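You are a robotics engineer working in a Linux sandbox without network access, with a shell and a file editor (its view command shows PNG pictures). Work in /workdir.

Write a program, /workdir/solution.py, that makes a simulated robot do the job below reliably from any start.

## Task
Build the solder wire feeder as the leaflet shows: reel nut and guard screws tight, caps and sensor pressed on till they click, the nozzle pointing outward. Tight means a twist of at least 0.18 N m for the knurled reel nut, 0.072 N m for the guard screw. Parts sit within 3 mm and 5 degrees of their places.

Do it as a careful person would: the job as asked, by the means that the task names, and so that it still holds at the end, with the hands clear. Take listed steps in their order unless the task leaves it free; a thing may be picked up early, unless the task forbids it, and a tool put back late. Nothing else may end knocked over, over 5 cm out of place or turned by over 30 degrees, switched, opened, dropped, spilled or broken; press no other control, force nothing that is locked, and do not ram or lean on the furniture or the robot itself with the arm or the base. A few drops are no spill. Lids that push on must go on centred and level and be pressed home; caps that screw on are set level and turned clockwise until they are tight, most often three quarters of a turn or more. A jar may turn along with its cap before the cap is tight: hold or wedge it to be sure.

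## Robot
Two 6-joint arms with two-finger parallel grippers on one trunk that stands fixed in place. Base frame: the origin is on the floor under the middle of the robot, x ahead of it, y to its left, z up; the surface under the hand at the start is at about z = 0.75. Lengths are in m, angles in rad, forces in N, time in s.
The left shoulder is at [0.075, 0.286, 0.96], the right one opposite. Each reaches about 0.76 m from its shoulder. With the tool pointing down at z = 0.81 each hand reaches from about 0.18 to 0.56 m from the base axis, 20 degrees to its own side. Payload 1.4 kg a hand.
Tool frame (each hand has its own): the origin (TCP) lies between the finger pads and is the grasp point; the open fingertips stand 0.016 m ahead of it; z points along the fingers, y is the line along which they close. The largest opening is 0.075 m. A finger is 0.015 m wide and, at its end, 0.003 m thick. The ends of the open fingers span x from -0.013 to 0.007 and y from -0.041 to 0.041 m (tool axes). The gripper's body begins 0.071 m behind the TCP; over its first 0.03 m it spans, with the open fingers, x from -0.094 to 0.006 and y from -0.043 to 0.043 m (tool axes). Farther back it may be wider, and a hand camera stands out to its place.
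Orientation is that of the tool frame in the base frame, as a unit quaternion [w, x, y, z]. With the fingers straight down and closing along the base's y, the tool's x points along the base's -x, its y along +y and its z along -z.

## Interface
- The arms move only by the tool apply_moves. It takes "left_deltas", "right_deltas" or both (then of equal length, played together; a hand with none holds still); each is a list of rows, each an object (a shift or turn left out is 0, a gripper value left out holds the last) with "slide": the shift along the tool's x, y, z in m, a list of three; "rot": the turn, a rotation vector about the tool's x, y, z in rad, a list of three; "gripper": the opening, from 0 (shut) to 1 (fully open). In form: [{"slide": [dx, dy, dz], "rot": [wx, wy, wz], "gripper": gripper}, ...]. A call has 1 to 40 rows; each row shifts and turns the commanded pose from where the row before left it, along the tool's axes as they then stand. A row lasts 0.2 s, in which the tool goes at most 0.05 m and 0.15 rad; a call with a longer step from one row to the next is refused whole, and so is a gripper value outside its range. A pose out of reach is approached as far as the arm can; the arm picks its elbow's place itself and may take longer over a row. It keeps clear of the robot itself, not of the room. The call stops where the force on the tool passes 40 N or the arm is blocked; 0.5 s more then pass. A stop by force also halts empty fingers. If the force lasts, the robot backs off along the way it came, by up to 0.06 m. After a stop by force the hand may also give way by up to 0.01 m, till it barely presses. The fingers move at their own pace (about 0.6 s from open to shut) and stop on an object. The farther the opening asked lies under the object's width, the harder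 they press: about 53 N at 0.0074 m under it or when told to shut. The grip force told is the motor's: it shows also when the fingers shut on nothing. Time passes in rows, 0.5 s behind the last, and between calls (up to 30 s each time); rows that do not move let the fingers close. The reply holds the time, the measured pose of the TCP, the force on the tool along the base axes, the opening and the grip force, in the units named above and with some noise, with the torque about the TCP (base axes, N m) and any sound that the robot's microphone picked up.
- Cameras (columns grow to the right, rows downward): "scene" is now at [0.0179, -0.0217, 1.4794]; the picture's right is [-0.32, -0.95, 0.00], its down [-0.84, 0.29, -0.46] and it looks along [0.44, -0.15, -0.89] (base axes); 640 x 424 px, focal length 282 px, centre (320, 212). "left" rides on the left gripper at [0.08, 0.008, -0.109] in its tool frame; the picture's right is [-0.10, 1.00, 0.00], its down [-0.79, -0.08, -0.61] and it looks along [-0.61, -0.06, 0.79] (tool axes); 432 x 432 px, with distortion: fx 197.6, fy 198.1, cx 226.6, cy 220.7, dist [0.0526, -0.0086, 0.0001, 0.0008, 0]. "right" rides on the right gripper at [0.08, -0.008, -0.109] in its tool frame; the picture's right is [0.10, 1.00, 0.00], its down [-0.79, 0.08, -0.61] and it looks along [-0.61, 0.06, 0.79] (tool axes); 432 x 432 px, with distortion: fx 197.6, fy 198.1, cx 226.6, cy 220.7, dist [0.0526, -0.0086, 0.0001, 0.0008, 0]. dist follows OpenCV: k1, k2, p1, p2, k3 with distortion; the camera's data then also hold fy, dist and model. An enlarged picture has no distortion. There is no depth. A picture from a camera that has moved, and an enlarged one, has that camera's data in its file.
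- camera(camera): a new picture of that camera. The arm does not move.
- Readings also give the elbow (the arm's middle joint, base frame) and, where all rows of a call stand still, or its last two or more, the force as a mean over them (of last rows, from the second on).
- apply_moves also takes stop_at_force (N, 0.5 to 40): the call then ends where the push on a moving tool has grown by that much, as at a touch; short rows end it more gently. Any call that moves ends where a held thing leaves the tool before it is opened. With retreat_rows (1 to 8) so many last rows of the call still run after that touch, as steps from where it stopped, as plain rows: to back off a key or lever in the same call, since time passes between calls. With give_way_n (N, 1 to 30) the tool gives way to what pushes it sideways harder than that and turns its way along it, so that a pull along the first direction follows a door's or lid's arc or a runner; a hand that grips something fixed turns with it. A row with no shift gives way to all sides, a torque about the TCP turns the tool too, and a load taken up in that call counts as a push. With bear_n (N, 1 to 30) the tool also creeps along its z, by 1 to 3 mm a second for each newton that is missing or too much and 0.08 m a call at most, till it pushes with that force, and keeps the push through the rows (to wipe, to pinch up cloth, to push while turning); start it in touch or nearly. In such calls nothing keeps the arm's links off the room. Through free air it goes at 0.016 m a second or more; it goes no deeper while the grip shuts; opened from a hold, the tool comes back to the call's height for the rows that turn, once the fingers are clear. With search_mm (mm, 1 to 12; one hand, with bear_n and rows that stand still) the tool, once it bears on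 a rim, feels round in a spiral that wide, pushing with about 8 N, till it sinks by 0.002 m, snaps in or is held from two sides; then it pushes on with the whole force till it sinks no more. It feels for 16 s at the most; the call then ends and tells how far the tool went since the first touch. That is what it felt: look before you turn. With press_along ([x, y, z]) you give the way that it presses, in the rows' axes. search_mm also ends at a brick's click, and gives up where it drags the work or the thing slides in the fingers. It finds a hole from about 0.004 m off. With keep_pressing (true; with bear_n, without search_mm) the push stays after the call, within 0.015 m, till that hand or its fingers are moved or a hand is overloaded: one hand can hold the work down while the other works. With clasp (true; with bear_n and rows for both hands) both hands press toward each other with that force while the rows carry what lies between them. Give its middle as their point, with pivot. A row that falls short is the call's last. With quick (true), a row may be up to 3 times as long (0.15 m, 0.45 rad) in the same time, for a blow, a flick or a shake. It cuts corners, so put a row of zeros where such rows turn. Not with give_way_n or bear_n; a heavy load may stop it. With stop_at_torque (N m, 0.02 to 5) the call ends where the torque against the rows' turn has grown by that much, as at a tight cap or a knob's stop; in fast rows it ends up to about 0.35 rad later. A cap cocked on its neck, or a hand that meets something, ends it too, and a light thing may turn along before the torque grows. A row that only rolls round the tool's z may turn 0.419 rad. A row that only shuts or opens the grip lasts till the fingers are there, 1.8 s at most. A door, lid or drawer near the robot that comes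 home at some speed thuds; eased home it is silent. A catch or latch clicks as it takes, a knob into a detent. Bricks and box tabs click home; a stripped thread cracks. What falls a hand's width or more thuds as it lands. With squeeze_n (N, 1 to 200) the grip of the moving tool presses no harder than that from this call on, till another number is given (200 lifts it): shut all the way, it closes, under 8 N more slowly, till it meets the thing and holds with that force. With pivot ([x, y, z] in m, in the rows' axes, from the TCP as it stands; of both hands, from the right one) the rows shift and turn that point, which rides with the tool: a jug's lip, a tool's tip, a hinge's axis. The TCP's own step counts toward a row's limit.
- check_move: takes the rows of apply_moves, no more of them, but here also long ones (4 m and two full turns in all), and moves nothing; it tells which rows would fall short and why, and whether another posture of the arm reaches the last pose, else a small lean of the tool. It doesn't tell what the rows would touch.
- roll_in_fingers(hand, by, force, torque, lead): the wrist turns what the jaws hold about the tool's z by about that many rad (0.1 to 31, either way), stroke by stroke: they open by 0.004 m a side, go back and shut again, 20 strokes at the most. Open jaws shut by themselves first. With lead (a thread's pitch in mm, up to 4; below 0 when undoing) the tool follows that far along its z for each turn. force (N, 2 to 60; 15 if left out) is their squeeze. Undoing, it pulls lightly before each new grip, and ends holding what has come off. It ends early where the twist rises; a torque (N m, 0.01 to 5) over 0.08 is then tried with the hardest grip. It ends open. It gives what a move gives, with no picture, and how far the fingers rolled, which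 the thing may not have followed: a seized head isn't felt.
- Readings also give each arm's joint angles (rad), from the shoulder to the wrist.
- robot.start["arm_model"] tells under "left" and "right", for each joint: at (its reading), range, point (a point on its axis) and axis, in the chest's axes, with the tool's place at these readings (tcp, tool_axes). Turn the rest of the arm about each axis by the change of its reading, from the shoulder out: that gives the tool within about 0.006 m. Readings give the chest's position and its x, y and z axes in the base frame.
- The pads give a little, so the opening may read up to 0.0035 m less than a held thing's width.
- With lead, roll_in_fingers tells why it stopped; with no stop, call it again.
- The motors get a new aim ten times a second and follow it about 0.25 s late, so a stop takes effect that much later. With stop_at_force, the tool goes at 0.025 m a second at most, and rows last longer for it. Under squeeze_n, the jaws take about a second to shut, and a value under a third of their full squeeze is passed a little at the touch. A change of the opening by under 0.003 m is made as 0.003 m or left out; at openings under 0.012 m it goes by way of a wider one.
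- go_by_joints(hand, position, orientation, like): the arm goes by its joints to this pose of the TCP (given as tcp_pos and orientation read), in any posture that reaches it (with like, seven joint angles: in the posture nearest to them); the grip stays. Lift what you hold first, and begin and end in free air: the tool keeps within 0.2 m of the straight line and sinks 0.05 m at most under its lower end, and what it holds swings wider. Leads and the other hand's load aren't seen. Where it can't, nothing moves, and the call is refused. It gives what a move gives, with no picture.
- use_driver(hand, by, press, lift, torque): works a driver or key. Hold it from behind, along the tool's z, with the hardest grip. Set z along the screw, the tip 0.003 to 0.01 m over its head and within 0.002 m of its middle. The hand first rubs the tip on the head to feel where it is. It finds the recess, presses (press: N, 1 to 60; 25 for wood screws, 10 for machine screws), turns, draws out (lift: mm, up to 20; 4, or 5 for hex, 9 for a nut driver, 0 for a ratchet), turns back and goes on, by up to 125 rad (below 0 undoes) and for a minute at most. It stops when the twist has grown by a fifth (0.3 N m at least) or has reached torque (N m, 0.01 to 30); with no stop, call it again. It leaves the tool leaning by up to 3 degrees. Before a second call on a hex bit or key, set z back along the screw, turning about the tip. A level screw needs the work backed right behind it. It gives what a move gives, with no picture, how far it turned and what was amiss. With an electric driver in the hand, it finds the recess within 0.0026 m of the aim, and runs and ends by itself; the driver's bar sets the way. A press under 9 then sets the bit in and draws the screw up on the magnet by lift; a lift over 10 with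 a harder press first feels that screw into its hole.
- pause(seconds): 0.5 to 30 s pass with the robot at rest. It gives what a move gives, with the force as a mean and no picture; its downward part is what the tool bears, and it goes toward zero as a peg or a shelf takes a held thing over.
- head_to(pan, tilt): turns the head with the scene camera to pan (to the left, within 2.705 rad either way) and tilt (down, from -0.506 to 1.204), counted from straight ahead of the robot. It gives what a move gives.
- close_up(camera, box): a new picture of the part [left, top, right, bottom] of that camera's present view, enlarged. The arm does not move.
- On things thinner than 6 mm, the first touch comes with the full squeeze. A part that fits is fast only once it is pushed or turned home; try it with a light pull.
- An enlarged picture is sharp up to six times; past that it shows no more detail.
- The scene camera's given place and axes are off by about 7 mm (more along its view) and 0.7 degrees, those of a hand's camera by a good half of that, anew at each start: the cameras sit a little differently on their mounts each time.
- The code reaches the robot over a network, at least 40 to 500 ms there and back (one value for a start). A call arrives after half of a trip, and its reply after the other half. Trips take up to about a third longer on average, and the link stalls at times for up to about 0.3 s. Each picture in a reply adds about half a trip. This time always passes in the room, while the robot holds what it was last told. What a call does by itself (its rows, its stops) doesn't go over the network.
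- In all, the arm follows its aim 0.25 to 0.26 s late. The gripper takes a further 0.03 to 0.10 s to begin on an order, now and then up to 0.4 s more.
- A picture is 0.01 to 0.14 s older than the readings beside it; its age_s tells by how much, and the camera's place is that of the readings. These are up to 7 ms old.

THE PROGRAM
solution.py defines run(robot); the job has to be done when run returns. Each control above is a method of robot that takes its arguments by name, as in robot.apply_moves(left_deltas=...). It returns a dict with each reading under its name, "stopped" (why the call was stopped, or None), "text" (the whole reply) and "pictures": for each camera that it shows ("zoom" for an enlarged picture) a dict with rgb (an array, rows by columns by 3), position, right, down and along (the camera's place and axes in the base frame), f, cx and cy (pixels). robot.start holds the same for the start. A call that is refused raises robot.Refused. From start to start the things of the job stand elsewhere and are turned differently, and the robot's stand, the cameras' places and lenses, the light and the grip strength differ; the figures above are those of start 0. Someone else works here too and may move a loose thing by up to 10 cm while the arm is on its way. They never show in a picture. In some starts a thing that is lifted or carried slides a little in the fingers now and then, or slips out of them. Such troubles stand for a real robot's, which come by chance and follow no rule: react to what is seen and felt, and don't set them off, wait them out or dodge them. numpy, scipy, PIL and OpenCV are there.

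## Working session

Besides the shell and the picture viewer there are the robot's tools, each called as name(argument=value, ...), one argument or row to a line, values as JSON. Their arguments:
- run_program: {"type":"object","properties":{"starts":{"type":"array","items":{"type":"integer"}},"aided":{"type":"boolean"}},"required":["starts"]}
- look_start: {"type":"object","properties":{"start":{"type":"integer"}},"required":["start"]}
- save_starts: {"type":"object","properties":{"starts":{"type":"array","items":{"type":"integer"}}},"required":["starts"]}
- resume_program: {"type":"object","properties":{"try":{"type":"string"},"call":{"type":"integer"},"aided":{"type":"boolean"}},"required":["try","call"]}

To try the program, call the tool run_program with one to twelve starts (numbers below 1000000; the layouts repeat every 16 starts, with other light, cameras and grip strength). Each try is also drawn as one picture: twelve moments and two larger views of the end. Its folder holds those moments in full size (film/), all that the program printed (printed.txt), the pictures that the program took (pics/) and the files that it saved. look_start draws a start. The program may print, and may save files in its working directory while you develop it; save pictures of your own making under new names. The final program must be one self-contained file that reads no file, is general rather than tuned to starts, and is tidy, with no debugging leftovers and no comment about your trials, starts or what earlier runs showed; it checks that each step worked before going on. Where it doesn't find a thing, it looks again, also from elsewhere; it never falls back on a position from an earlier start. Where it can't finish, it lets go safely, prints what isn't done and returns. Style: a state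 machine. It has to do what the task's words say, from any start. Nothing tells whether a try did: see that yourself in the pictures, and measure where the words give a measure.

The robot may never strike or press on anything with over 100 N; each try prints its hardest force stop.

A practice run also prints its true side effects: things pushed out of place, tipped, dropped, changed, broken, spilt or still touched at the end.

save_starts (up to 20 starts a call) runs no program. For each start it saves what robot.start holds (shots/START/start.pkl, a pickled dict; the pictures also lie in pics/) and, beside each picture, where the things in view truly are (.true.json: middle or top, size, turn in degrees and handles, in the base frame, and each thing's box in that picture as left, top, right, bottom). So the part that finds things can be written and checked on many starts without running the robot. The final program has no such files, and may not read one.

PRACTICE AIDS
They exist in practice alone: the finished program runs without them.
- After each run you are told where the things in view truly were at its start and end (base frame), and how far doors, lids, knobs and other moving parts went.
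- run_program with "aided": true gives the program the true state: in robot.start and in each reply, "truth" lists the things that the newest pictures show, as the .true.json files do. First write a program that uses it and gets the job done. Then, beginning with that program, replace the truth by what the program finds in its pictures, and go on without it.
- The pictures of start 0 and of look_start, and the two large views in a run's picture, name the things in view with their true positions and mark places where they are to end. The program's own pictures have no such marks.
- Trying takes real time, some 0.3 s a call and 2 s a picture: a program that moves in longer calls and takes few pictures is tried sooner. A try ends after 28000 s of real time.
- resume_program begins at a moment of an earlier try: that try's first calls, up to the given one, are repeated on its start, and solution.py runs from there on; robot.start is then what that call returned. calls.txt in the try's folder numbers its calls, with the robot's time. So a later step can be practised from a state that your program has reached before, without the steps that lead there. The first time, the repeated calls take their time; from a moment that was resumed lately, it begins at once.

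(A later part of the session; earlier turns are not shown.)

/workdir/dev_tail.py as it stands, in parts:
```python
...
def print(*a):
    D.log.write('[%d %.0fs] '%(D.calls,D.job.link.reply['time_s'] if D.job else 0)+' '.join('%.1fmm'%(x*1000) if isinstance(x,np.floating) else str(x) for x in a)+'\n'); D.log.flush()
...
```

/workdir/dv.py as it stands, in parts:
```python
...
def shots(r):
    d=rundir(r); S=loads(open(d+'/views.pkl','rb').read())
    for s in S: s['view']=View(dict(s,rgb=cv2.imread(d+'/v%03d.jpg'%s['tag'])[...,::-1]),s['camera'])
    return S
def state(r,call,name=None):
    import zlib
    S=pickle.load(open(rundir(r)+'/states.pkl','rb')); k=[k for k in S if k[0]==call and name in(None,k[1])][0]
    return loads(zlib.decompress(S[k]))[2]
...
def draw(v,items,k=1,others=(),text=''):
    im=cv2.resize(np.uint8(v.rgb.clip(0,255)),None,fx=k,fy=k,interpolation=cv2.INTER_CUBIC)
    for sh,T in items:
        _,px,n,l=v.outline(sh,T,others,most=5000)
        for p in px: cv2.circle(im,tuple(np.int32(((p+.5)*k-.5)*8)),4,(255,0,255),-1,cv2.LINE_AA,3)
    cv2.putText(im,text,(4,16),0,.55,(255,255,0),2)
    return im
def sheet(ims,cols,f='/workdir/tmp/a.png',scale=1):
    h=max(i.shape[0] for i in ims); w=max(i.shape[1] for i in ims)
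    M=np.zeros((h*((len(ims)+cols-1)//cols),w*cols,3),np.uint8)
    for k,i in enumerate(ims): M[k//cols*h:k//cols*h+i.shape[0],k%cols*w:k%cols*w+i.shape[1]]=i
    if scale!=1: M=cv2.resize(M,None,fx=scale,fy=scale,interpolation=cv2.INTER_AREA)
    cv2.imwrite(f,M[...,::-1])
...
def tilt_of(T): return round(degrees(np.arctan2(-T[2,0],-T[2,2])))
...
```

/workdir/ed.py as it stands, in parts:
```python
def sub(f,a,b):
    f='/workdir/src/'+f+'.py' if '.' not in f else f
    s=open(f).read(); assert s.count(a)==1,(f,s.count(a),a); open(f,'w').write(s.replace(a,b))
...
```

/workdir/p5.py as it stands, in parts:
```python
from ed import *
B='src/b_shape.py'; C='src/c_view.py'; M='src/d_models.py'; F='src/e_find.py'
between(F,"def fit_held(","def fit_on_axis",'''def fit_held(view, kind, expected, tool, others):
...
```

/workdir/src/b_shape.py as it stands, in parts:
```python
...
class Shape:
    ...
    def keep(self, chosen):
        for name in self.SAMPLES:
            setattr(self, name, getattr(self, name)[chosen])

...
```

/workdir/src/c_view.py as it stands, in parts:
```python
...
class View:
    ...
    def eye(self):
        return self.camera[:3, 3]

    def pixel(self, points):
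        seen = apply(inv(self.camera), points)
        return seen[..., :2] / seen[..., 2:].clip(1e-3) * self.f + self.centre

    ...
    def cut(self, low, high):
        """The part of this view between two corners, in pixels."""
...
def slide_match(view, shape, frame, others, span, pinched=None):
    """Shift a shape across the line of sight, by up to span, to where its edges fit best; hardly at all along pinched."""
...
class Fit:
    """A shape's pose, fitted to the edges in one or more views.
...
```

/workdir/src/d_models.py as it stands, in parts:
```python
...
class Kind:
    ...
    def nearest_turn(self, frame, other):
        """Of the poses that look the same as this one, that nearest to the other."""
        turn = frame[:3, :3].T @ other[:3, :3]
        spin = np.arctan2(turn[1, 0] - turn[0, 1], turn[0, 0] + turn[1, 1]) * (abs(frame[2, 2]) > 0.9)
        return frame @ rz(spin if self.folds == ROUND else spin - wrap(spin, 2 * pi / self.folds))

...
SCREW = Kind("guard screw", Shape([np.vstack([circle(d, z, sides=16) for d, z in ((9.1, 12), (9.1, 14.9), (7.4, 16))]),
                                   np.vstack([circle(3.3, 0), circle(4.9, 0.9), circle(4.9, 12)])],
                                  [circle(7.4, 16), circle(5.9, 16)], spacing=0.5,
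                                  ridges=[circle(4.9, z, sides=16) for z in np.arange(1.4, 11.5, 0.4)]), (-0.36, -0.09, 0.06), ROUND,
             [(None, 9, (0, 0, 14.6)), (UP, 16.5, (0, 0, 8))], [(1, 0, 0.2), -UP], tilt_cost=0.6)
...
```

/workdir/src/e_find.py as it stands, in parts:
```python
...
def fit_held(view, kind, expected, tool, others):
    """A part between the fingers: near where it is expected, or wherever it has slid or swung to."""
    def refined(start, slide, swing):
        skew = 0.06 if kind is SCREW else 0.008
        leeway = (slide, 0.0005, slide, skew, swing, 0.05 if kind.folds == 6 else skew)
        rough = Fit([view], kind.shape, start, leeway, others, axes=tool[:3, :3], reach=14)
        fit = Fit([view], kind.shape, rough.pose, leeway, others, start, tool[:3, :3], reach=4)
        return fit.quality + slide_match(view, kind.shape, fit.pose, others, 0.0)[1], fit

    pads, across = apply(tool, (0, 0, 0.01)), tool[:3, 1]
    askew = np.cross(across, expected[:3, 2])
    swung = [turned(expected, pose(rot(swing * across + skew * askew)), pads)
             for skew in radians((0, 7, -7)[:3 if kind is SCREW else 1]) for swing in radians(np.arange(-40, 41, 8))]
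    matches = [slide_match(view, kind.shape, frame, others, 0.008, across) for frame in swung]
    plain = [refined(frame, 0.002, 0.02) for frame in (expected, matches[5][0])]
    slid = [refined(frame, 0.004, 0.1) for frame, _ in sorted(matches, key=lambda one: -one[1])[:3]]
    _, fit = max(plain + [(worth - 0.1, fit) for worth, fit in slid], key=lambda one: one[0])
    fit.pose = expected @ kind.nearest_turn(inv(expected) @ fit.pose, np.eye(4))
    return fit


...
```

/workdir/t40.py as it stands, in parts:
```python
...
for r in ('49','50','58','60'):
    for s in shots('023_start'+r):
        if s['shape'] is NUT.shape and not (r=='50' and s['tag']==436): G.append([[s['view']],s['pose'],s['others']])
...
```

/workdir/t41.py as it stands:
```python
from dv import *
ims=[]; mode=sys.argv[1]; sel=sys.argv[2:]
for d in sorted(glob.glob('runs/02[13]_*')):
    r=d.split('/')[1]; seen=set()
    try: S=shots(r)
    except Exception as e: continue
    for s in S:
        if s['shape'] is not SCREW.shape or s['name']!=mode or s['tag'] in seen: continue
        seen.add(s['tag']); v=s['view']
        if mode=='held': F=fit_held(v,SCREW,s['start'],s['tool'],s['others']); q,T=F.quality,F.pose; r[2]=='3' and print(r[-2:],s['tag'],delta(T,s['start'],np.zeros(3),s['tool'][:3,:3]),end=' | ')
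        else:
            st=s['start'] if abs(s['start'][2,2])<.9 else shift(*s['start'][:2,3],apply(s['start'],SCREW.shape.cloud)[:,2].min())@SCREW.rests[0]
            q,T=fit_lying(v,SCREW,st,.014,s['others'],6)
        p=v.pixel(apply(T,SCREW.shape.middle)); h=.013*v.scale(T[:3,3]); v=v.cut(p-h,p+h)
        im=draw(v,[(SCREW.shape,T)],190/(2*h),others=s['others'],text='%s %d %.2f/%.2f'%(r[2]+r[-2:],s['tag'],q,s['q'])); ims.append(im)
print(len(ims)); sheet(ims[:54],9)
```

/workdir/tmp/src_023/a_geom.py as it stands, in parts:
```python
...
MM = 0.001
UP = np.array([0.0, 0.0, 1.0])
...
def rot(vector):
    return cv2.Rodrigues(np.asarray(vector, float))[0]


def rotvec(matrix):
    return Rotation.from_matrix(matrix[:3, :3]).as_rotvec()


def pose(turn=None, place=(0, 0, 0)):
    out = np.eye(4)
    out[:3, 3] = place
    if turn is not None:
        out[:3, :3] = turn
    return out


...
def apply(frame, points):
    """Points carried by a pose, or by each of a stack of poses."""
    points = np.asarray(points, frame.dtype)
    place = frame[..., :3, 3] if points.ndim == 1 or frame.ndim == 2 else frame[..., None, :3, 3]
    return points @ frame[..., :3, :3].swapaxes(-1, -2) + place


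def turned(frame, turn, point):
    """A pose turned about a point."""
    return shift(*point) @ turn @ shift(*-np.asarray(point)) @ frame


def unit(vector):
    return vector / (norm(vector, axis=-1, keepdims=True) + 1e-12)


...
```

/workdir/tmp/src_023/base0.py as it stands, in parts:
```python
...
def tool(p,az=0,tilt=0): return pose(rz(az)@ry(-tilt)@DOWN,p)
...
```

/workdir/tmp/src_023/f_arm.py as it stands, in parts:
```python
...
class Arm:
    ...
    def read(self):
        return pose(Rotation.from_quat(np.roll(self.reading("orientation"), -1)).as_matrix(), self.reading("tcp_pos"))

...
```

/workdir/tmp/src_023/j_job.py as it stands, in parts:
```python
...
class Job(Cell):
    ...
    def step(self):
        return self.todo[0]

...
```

View /workdir/tmp/a.png

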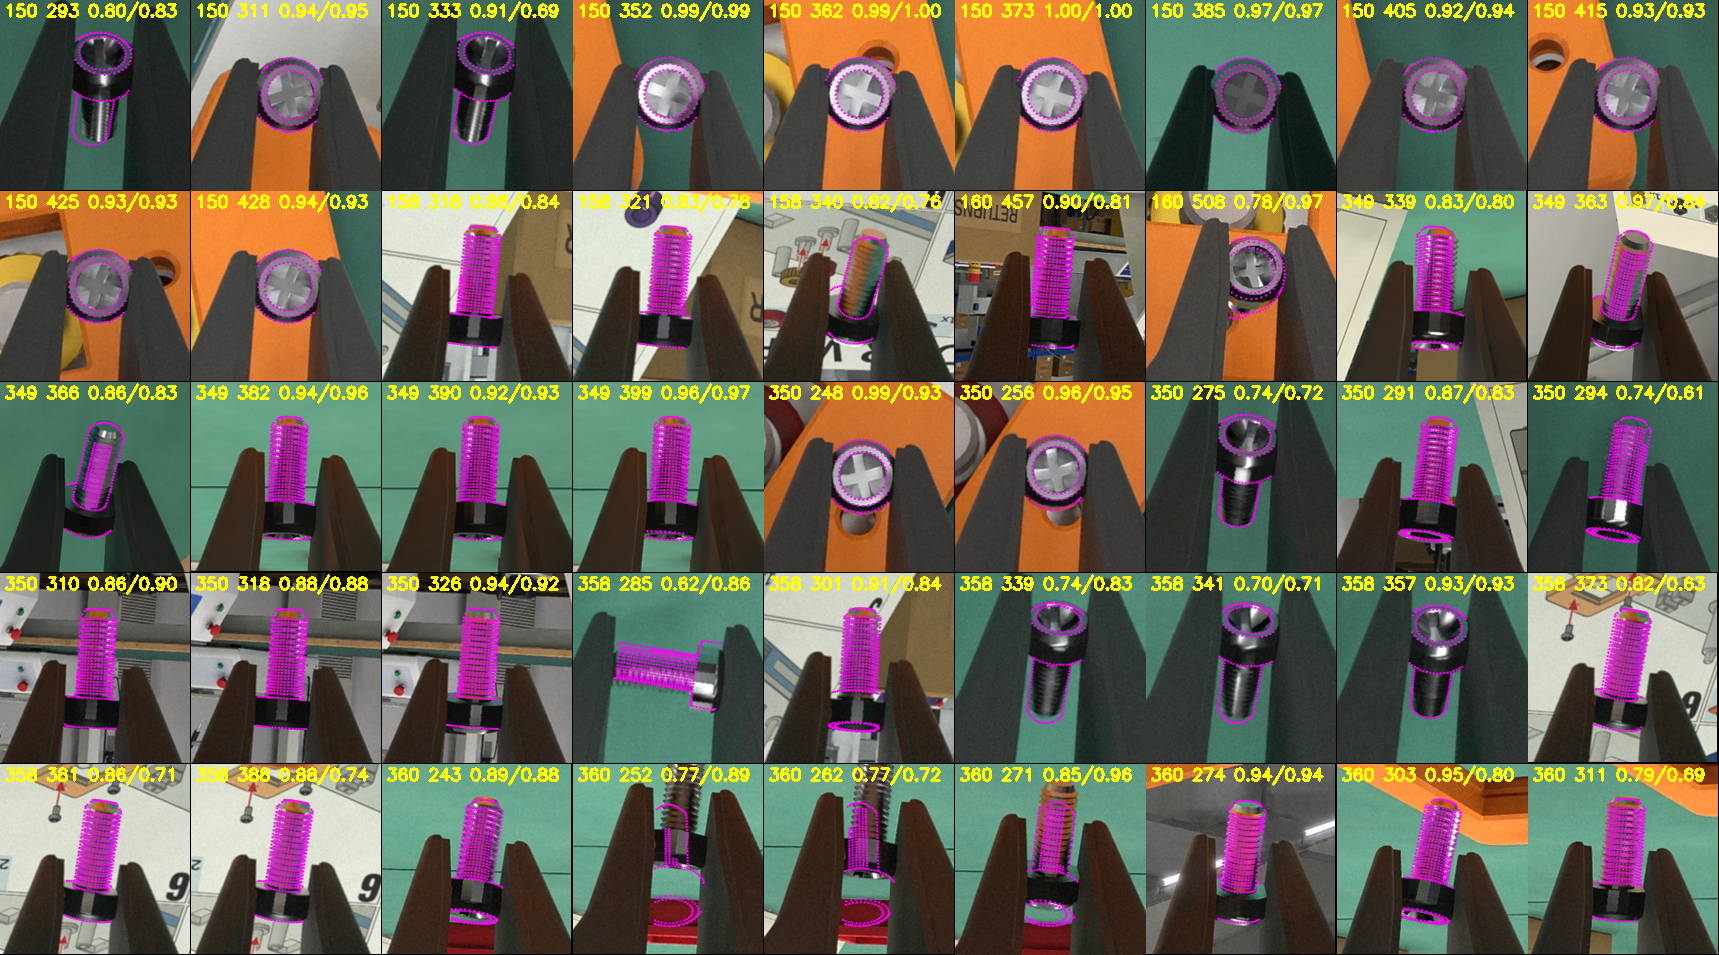

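```bash
cd /workdir && export OMP_NUM_THREADS=1 && cat > p6.py <<'E'
from ed import *
F='src/e_find.py'
sub(F,"    _, fit = max(plain + [(worth - 0.1, fit) for worth, fit in slid], key=lambda one: one[0])\n",
"""    slid = [(worth - 0.08 - 0.5 * abs(rotvec(fit.pose @ inv(expected)) @ across), fit) for worth, fit in slid]
    _, fit = max(plain + slid, key=lambda one: one[0])
""")
sub(F,"    fit.pose = expected @ kind.nearest_turn(inv(expected) @ fit.pose, np.eye(4))\n    return fit","    fit.pose = expected @ kind.nearest_turn(inv(expected) @ fit.pose, np.eye(4))\n    return fit")
E
python p6.py; cat > t42.py <<'E'
from dv import *
import re,glob
R={}
for r in sys.argv[1:]:
  for d in sorted(glob.glob('runs/%s*'%r)):
    run=d.split('/')[1]; L=open(d+'/log.txt').read().split('\n'); S=shots(run)
    for l in L:
        m=re.match(r'\[(\d+) \d+s\] +truth-est \[(.*?)\] tilt (\d+)',l)
        if not m: continue
        c=int(m.group(1)); e=np.array(m.group(2).split(),float); job=state(run,c,'insert')
        arm=job.arm; T=arm.tool; e=job.sighted[:3,:3]@e; k=job.step.kind
        side=unit(T[:3,1]*(1,1,0)); fw=np.cross(side,UP); A=np.array([fw,side,UP])
        h=[s for s in S if s['name']=='held' and s['tag']<=c][-1]; mid=k.shape.middle
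        true=apply(T@arm.held,mid)+e*MM; F=fit_held(h['view'],k,h['start'],h['tool'],h['others'])
        ray=unit(true-h['view'].eye); err=(apply(F.pose,mid)-true)*1000
        R.setdefault(k.name,[]).append((err@ray,(apply(h['start'],mid)-true)@ray*1000))
        if k is SCREW or norm(err)>3: print(run[-2:],c,k.name,tilt_of(T),'fit-true',A@err,'q%.2f tilt %.0f true %s'%(F.quality,degrees(np.arccos(F.pose[2,2])),m.group(3)))
for k,v in R.items(): v=np.array(v); print(k,len(v),'fit',np.round(np.median(v[:,0]),1),np.round(v[:,0].std(),1),'prior',np.round(np.median(v[:,1]),1),np.round(v[:,1].std(),1))
E
python t42.py 023 | sed 's/  */ /g; s/\[ /[/g'; python t41.py lying
```

```text
49 122 roller cap 44 fit-true [2.6 1.8 -0.5] q0.92 tilt 1 true 1
49 340 guard screw 48 fit-true [-0.5 -0.5 0.3] q0.83 tilt 2 true 1
49 383 guard screw 48 fit-true [-0.6 -0.7 0.4] q0.94 tilt 1 true 2
49 391 guard screw 48 fit-true [0.6 -0. 0.3] q0.92 tilt 0 true 1
49 400 guard screw 47 fit-true [-0.3 -0.4 -0.3] q0.96 tilt 0 true 1
50 249 guard screw -38 fit-true [2.2 -0.6 1.9] q0.92 tilt 1 true 1
50 257 guard screw -39 fit-true [0.5 0.3 -0.1] q0.96 tilt 2 true 3
50 311 guard screw 58 fit-true [-3.1 -0.7 -0.5] q0.86 tilt 1 true 2
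50 319 guard screw 59 fit-true [-2.2 -1.3 0. ] q0.88 tilt 1 true 2
50 327 guard screw 58 fit-true [0.6 -0.7 -0.3] q0.94 tilt 0 true 10
58 302 guard screw 58 fit-true [0.6 1.1 -0.3] q0.91 tilt 12 true 1
58 374 guard screw 68 fit-true [-0.2 0.2 -0.1] q0.82 tilt 5 true 4
58 382 guard screw 69 fit-true [1.3 0. 0.1] q0.86 tilt 3 true 4
58 389 guard screw 69 fit-true [1.3 0.5 -0.2] q0.88 tilt 3 true 4
60 244 guard screw 48 fit-true [-1.9 -0.9 0.9] q0.89 tilt 8 true 4
60 254 guard screw 47 fit-true [0. -1.9 4.6] q0.77 tilt 2 true 4
60 263 guard screw 47 fit-true [0. -1.8 4. ] q0.73 tilt 3 true 3
60 275 guard screw 72 fit-true [0.8 0.4 0.6] q0.94 tilt 1 true 2
60 304 guard screw 47 fit-true [0.1 0. 0.5] q0.95 tilt 10 true 10
60 312 guard screw 48 fit-true [1.5 0.8 0.8] q0.79 tilt 1 true 16
pinch roller 4 fit -0.2 0.6 prior -1.2 0.7
drive roller 4 fit -0.0 1.7 prior -1.4 1.4
roller cap 8 fit 0.8 1.4 prior -2.5 2.3
sensor 4 fit 0.1 0.8 prior 0.1 0.6
inlet guide 4 fit -0.6 1.5 prior 1.0 1.2
nozzle 5 fit 1.3 1.6 prior 1.6 1.3
guard 4 fit 0.8 0.4 prior -1.3 0.6
guard screw 19 fit -0.2 1.3 prior -1.5 1.3
brake disc 6 fit -0.1 0.6 prior -1.6 0.6
reel 4 fit -1.2 0.3 prior -1.2 1.5
collar 4 fit 0.2 0.9 prior -0.8 0.5
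reel nut 5 fit 0.3 0.7 prior -0.6 1.4
61
```

View /workdir/tmp/a.png

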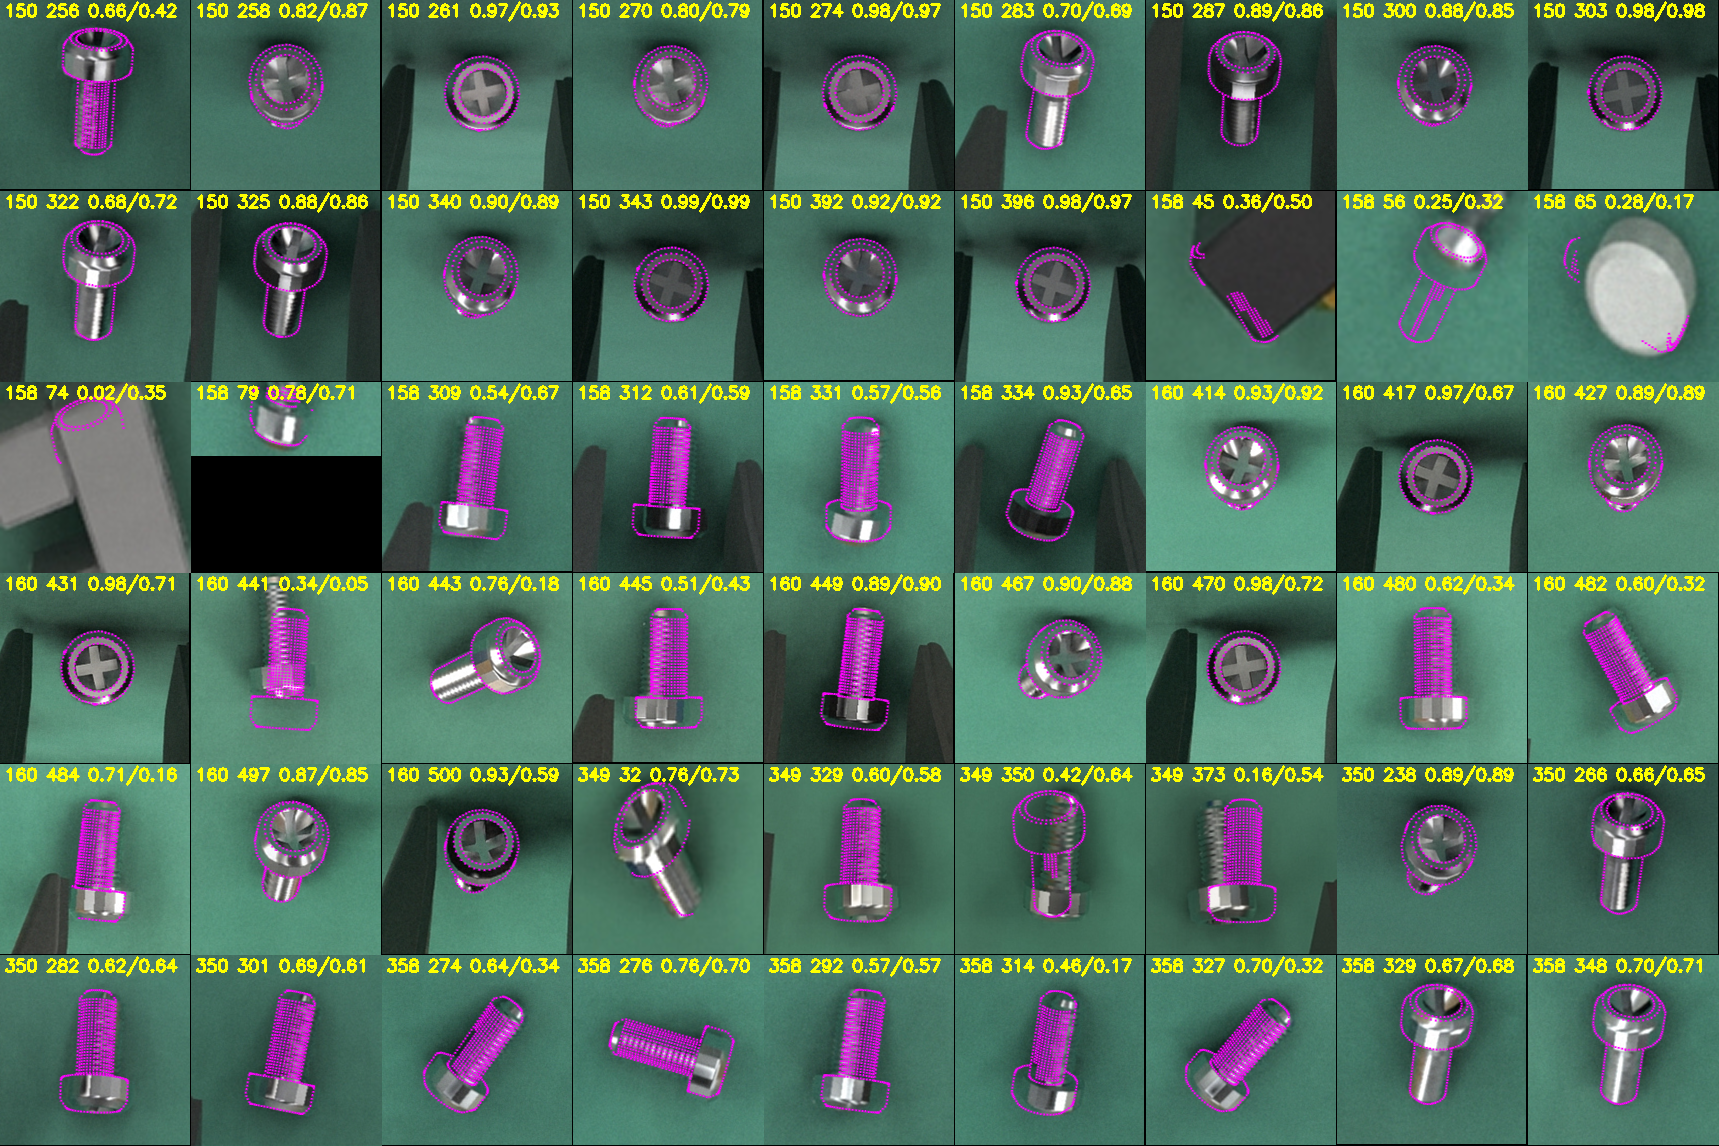

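```bash
cd /workdir && export OMP_NUM_THREADS=1 && cat > t43.py <<'E'
from dv import *
ims=[]
for r,tag in (('58',301),('50',310),('50',326),('60',311)):
    s=[s for s in shots('023_start'+r) if s['tag']==tag and s['name']=='held'][0]; v=s['view']; tool=s['tool']; ex=s['start']; ac=tool[:3,1]; pads=apply(tool,(0,0,.01)); out=[]
    for sw in (-24,-16,-8,0,8,16,24):
        f,sc=slide_match(v,SCREW.shape,turned(ex,pose(rot(radians(sw)*ac)),pads),s['others'],.008,ac)
        lw=(.003,.0005,.003,.06,.01,.06)
        F=Fit([v],SCREW.shape,f,lw,s['others'],axes=tool[:3,:3],reach=8); F=Fit([v],SCREW.shape,F.pose,lw,s['others'],f,tool[:3,:3],reach=4)
        out.append('%d: %.2f %.2f %.2f %d'%(sw,sc,F.quality,slide_match(v,SCREW.shape,F.pose,s['others'],0.)[1],F.length))
        if sw in(-16,0,16):
            p=v.pixel(apply(F.pose,SCREW.shape.middle)); w=v.cut(p-100,p+100); w.rgb=255*(w.rgb/255)**.7
            if sw==-16: ims.append(draw(w,[],2.1,text='%s %d'%(r,tag)))
            sh=copy(SCREW.shape); sh.keep(abs(sh.face[:,2]+sh.other_face[:,2])+abs(sh.face[:,2]-.7071)>.01); ims.append(draw(w,[(sh,F.pose)],2.1,others=s['others'],text=str(sw)))
    print(r,tag,' | '.join(out))
sheet(ims,4,scale=.9)
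E
python t43.py
```

```text
58 301 -24: 0.26 0.75 0.26 679 | -16: 0.28 0.82 0.31 697 | -8: 0.24 0.91 0.29 522 | 0: 0.23 0.75 0.24 551 | 8: 0.21 0.74 0.21 546 | 16: 0.21 0.71 0.20 553 | 24: 0.21 0.67 0.21 514
50 310 -24: 0.15 0.70 0.16 712 | -16: 0.22 0.80 0.21 728 | -8: 0.23 0.90 0.24 542 | 0: 0.24 0.86 0.25 562 | 8: 0.19 0.72 0.20 557 | 16: 0.17 0.70 0.17 564 | 24: 0.16 0.73 0.15 534
50 326 -24: 0.25 0.74 0.25 684 | -16: 0.26 0.81 0.31 705 | -8: 0.28 0.90 0.25 551 | 0: 0.28 0.93 0.30 549 | 8: 0.28 0.96 0.29 555 | 16: 0.24 0.95 0.28 558 | 24: 0.24 0.91 0.29 521
60 311 -24: 0.26 0.67 0.26 528 | -16: 0.32 0.75 0.35 616 | -8: 0.30 0.77 0.34 672 | 0: 0.28 0.82 0.32 517 | 8: 0.25 0.75 0.26 528 | 16: 0.21 0.71 0.28 529 | 24: 0.14 0.73 0.28 521
```

View /workdir/tmp/a.png

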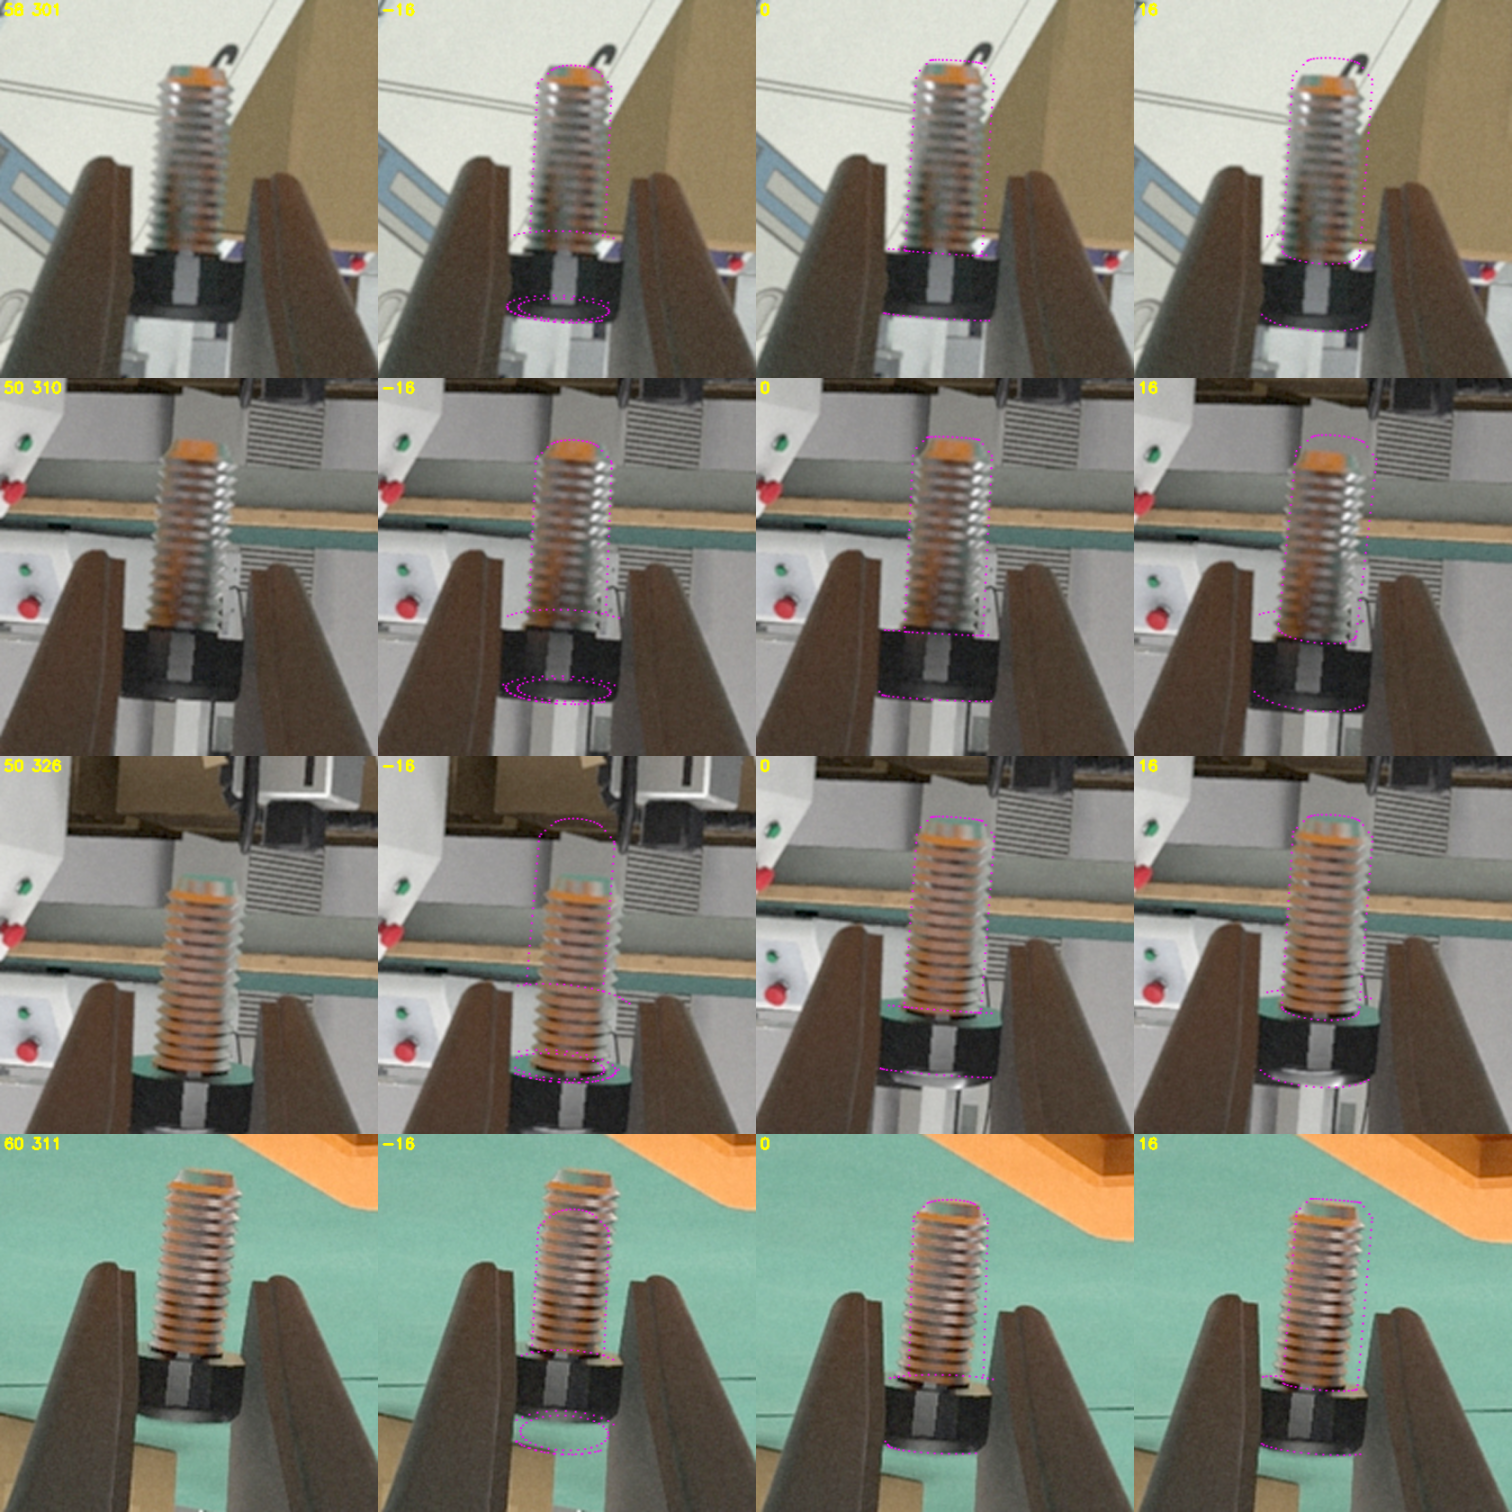

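```bash
cd /workdir && ls && ls runs | tail -20 && wc -l src/*.py
```

```text
build.py
dev_tail.py
dimfit.py
dv.py
e1.py
e2.py
e3.py
ed.py
exp.py
exp_cm.py
exp_n.py
fast.py
kin0.py
lg.py
mont.py
ortho.py
p1.py
p2.py
p3.py
p4.py
p5.py
p6.py
pics
runs
shots
show.py
solution.py
src
start0
t1.py
t10.py
t11.py
t12.py
t13.py
t14.py
t15.py
t16.py
t17.py
t18.py
t2.py
t20.py
t21.py
t22.py
t23.py
t24.py
t25.py
t26.py
t27.py
t28.py
t29.py
t3.py
t30.py
t31.py
t32.py
t33.py
t34.py
t35.py
t36.py
t37.py
t38.py
t39.py
t4.py
t40.py
t41.py
t42.py
t43.py
t5.py
t6.py
t7.py
t8.py
t9.py
tmp
truth.py
011_start46
011_start47
012_start13
013_start13
014_start13
015_start13
016_start13
017_start13
018_start13
019_start32
020_start32
021_start49
021_start50
021_start58
021_start60
022_start49
023_start49
023_start50
023_start58
023_start60
    94 src/a_geom.py
   115 src/b_shape.py
    99 src/base0.py
   216 src/c_view.py
   193 src/d_models.py
   181 src/e_find.py
   302 src/f_arm.py
   157 src/g_room.py
   242 src/h_plan.py
   201 src/i_cell.py
   449 src/j_job.py
  2249 total
```

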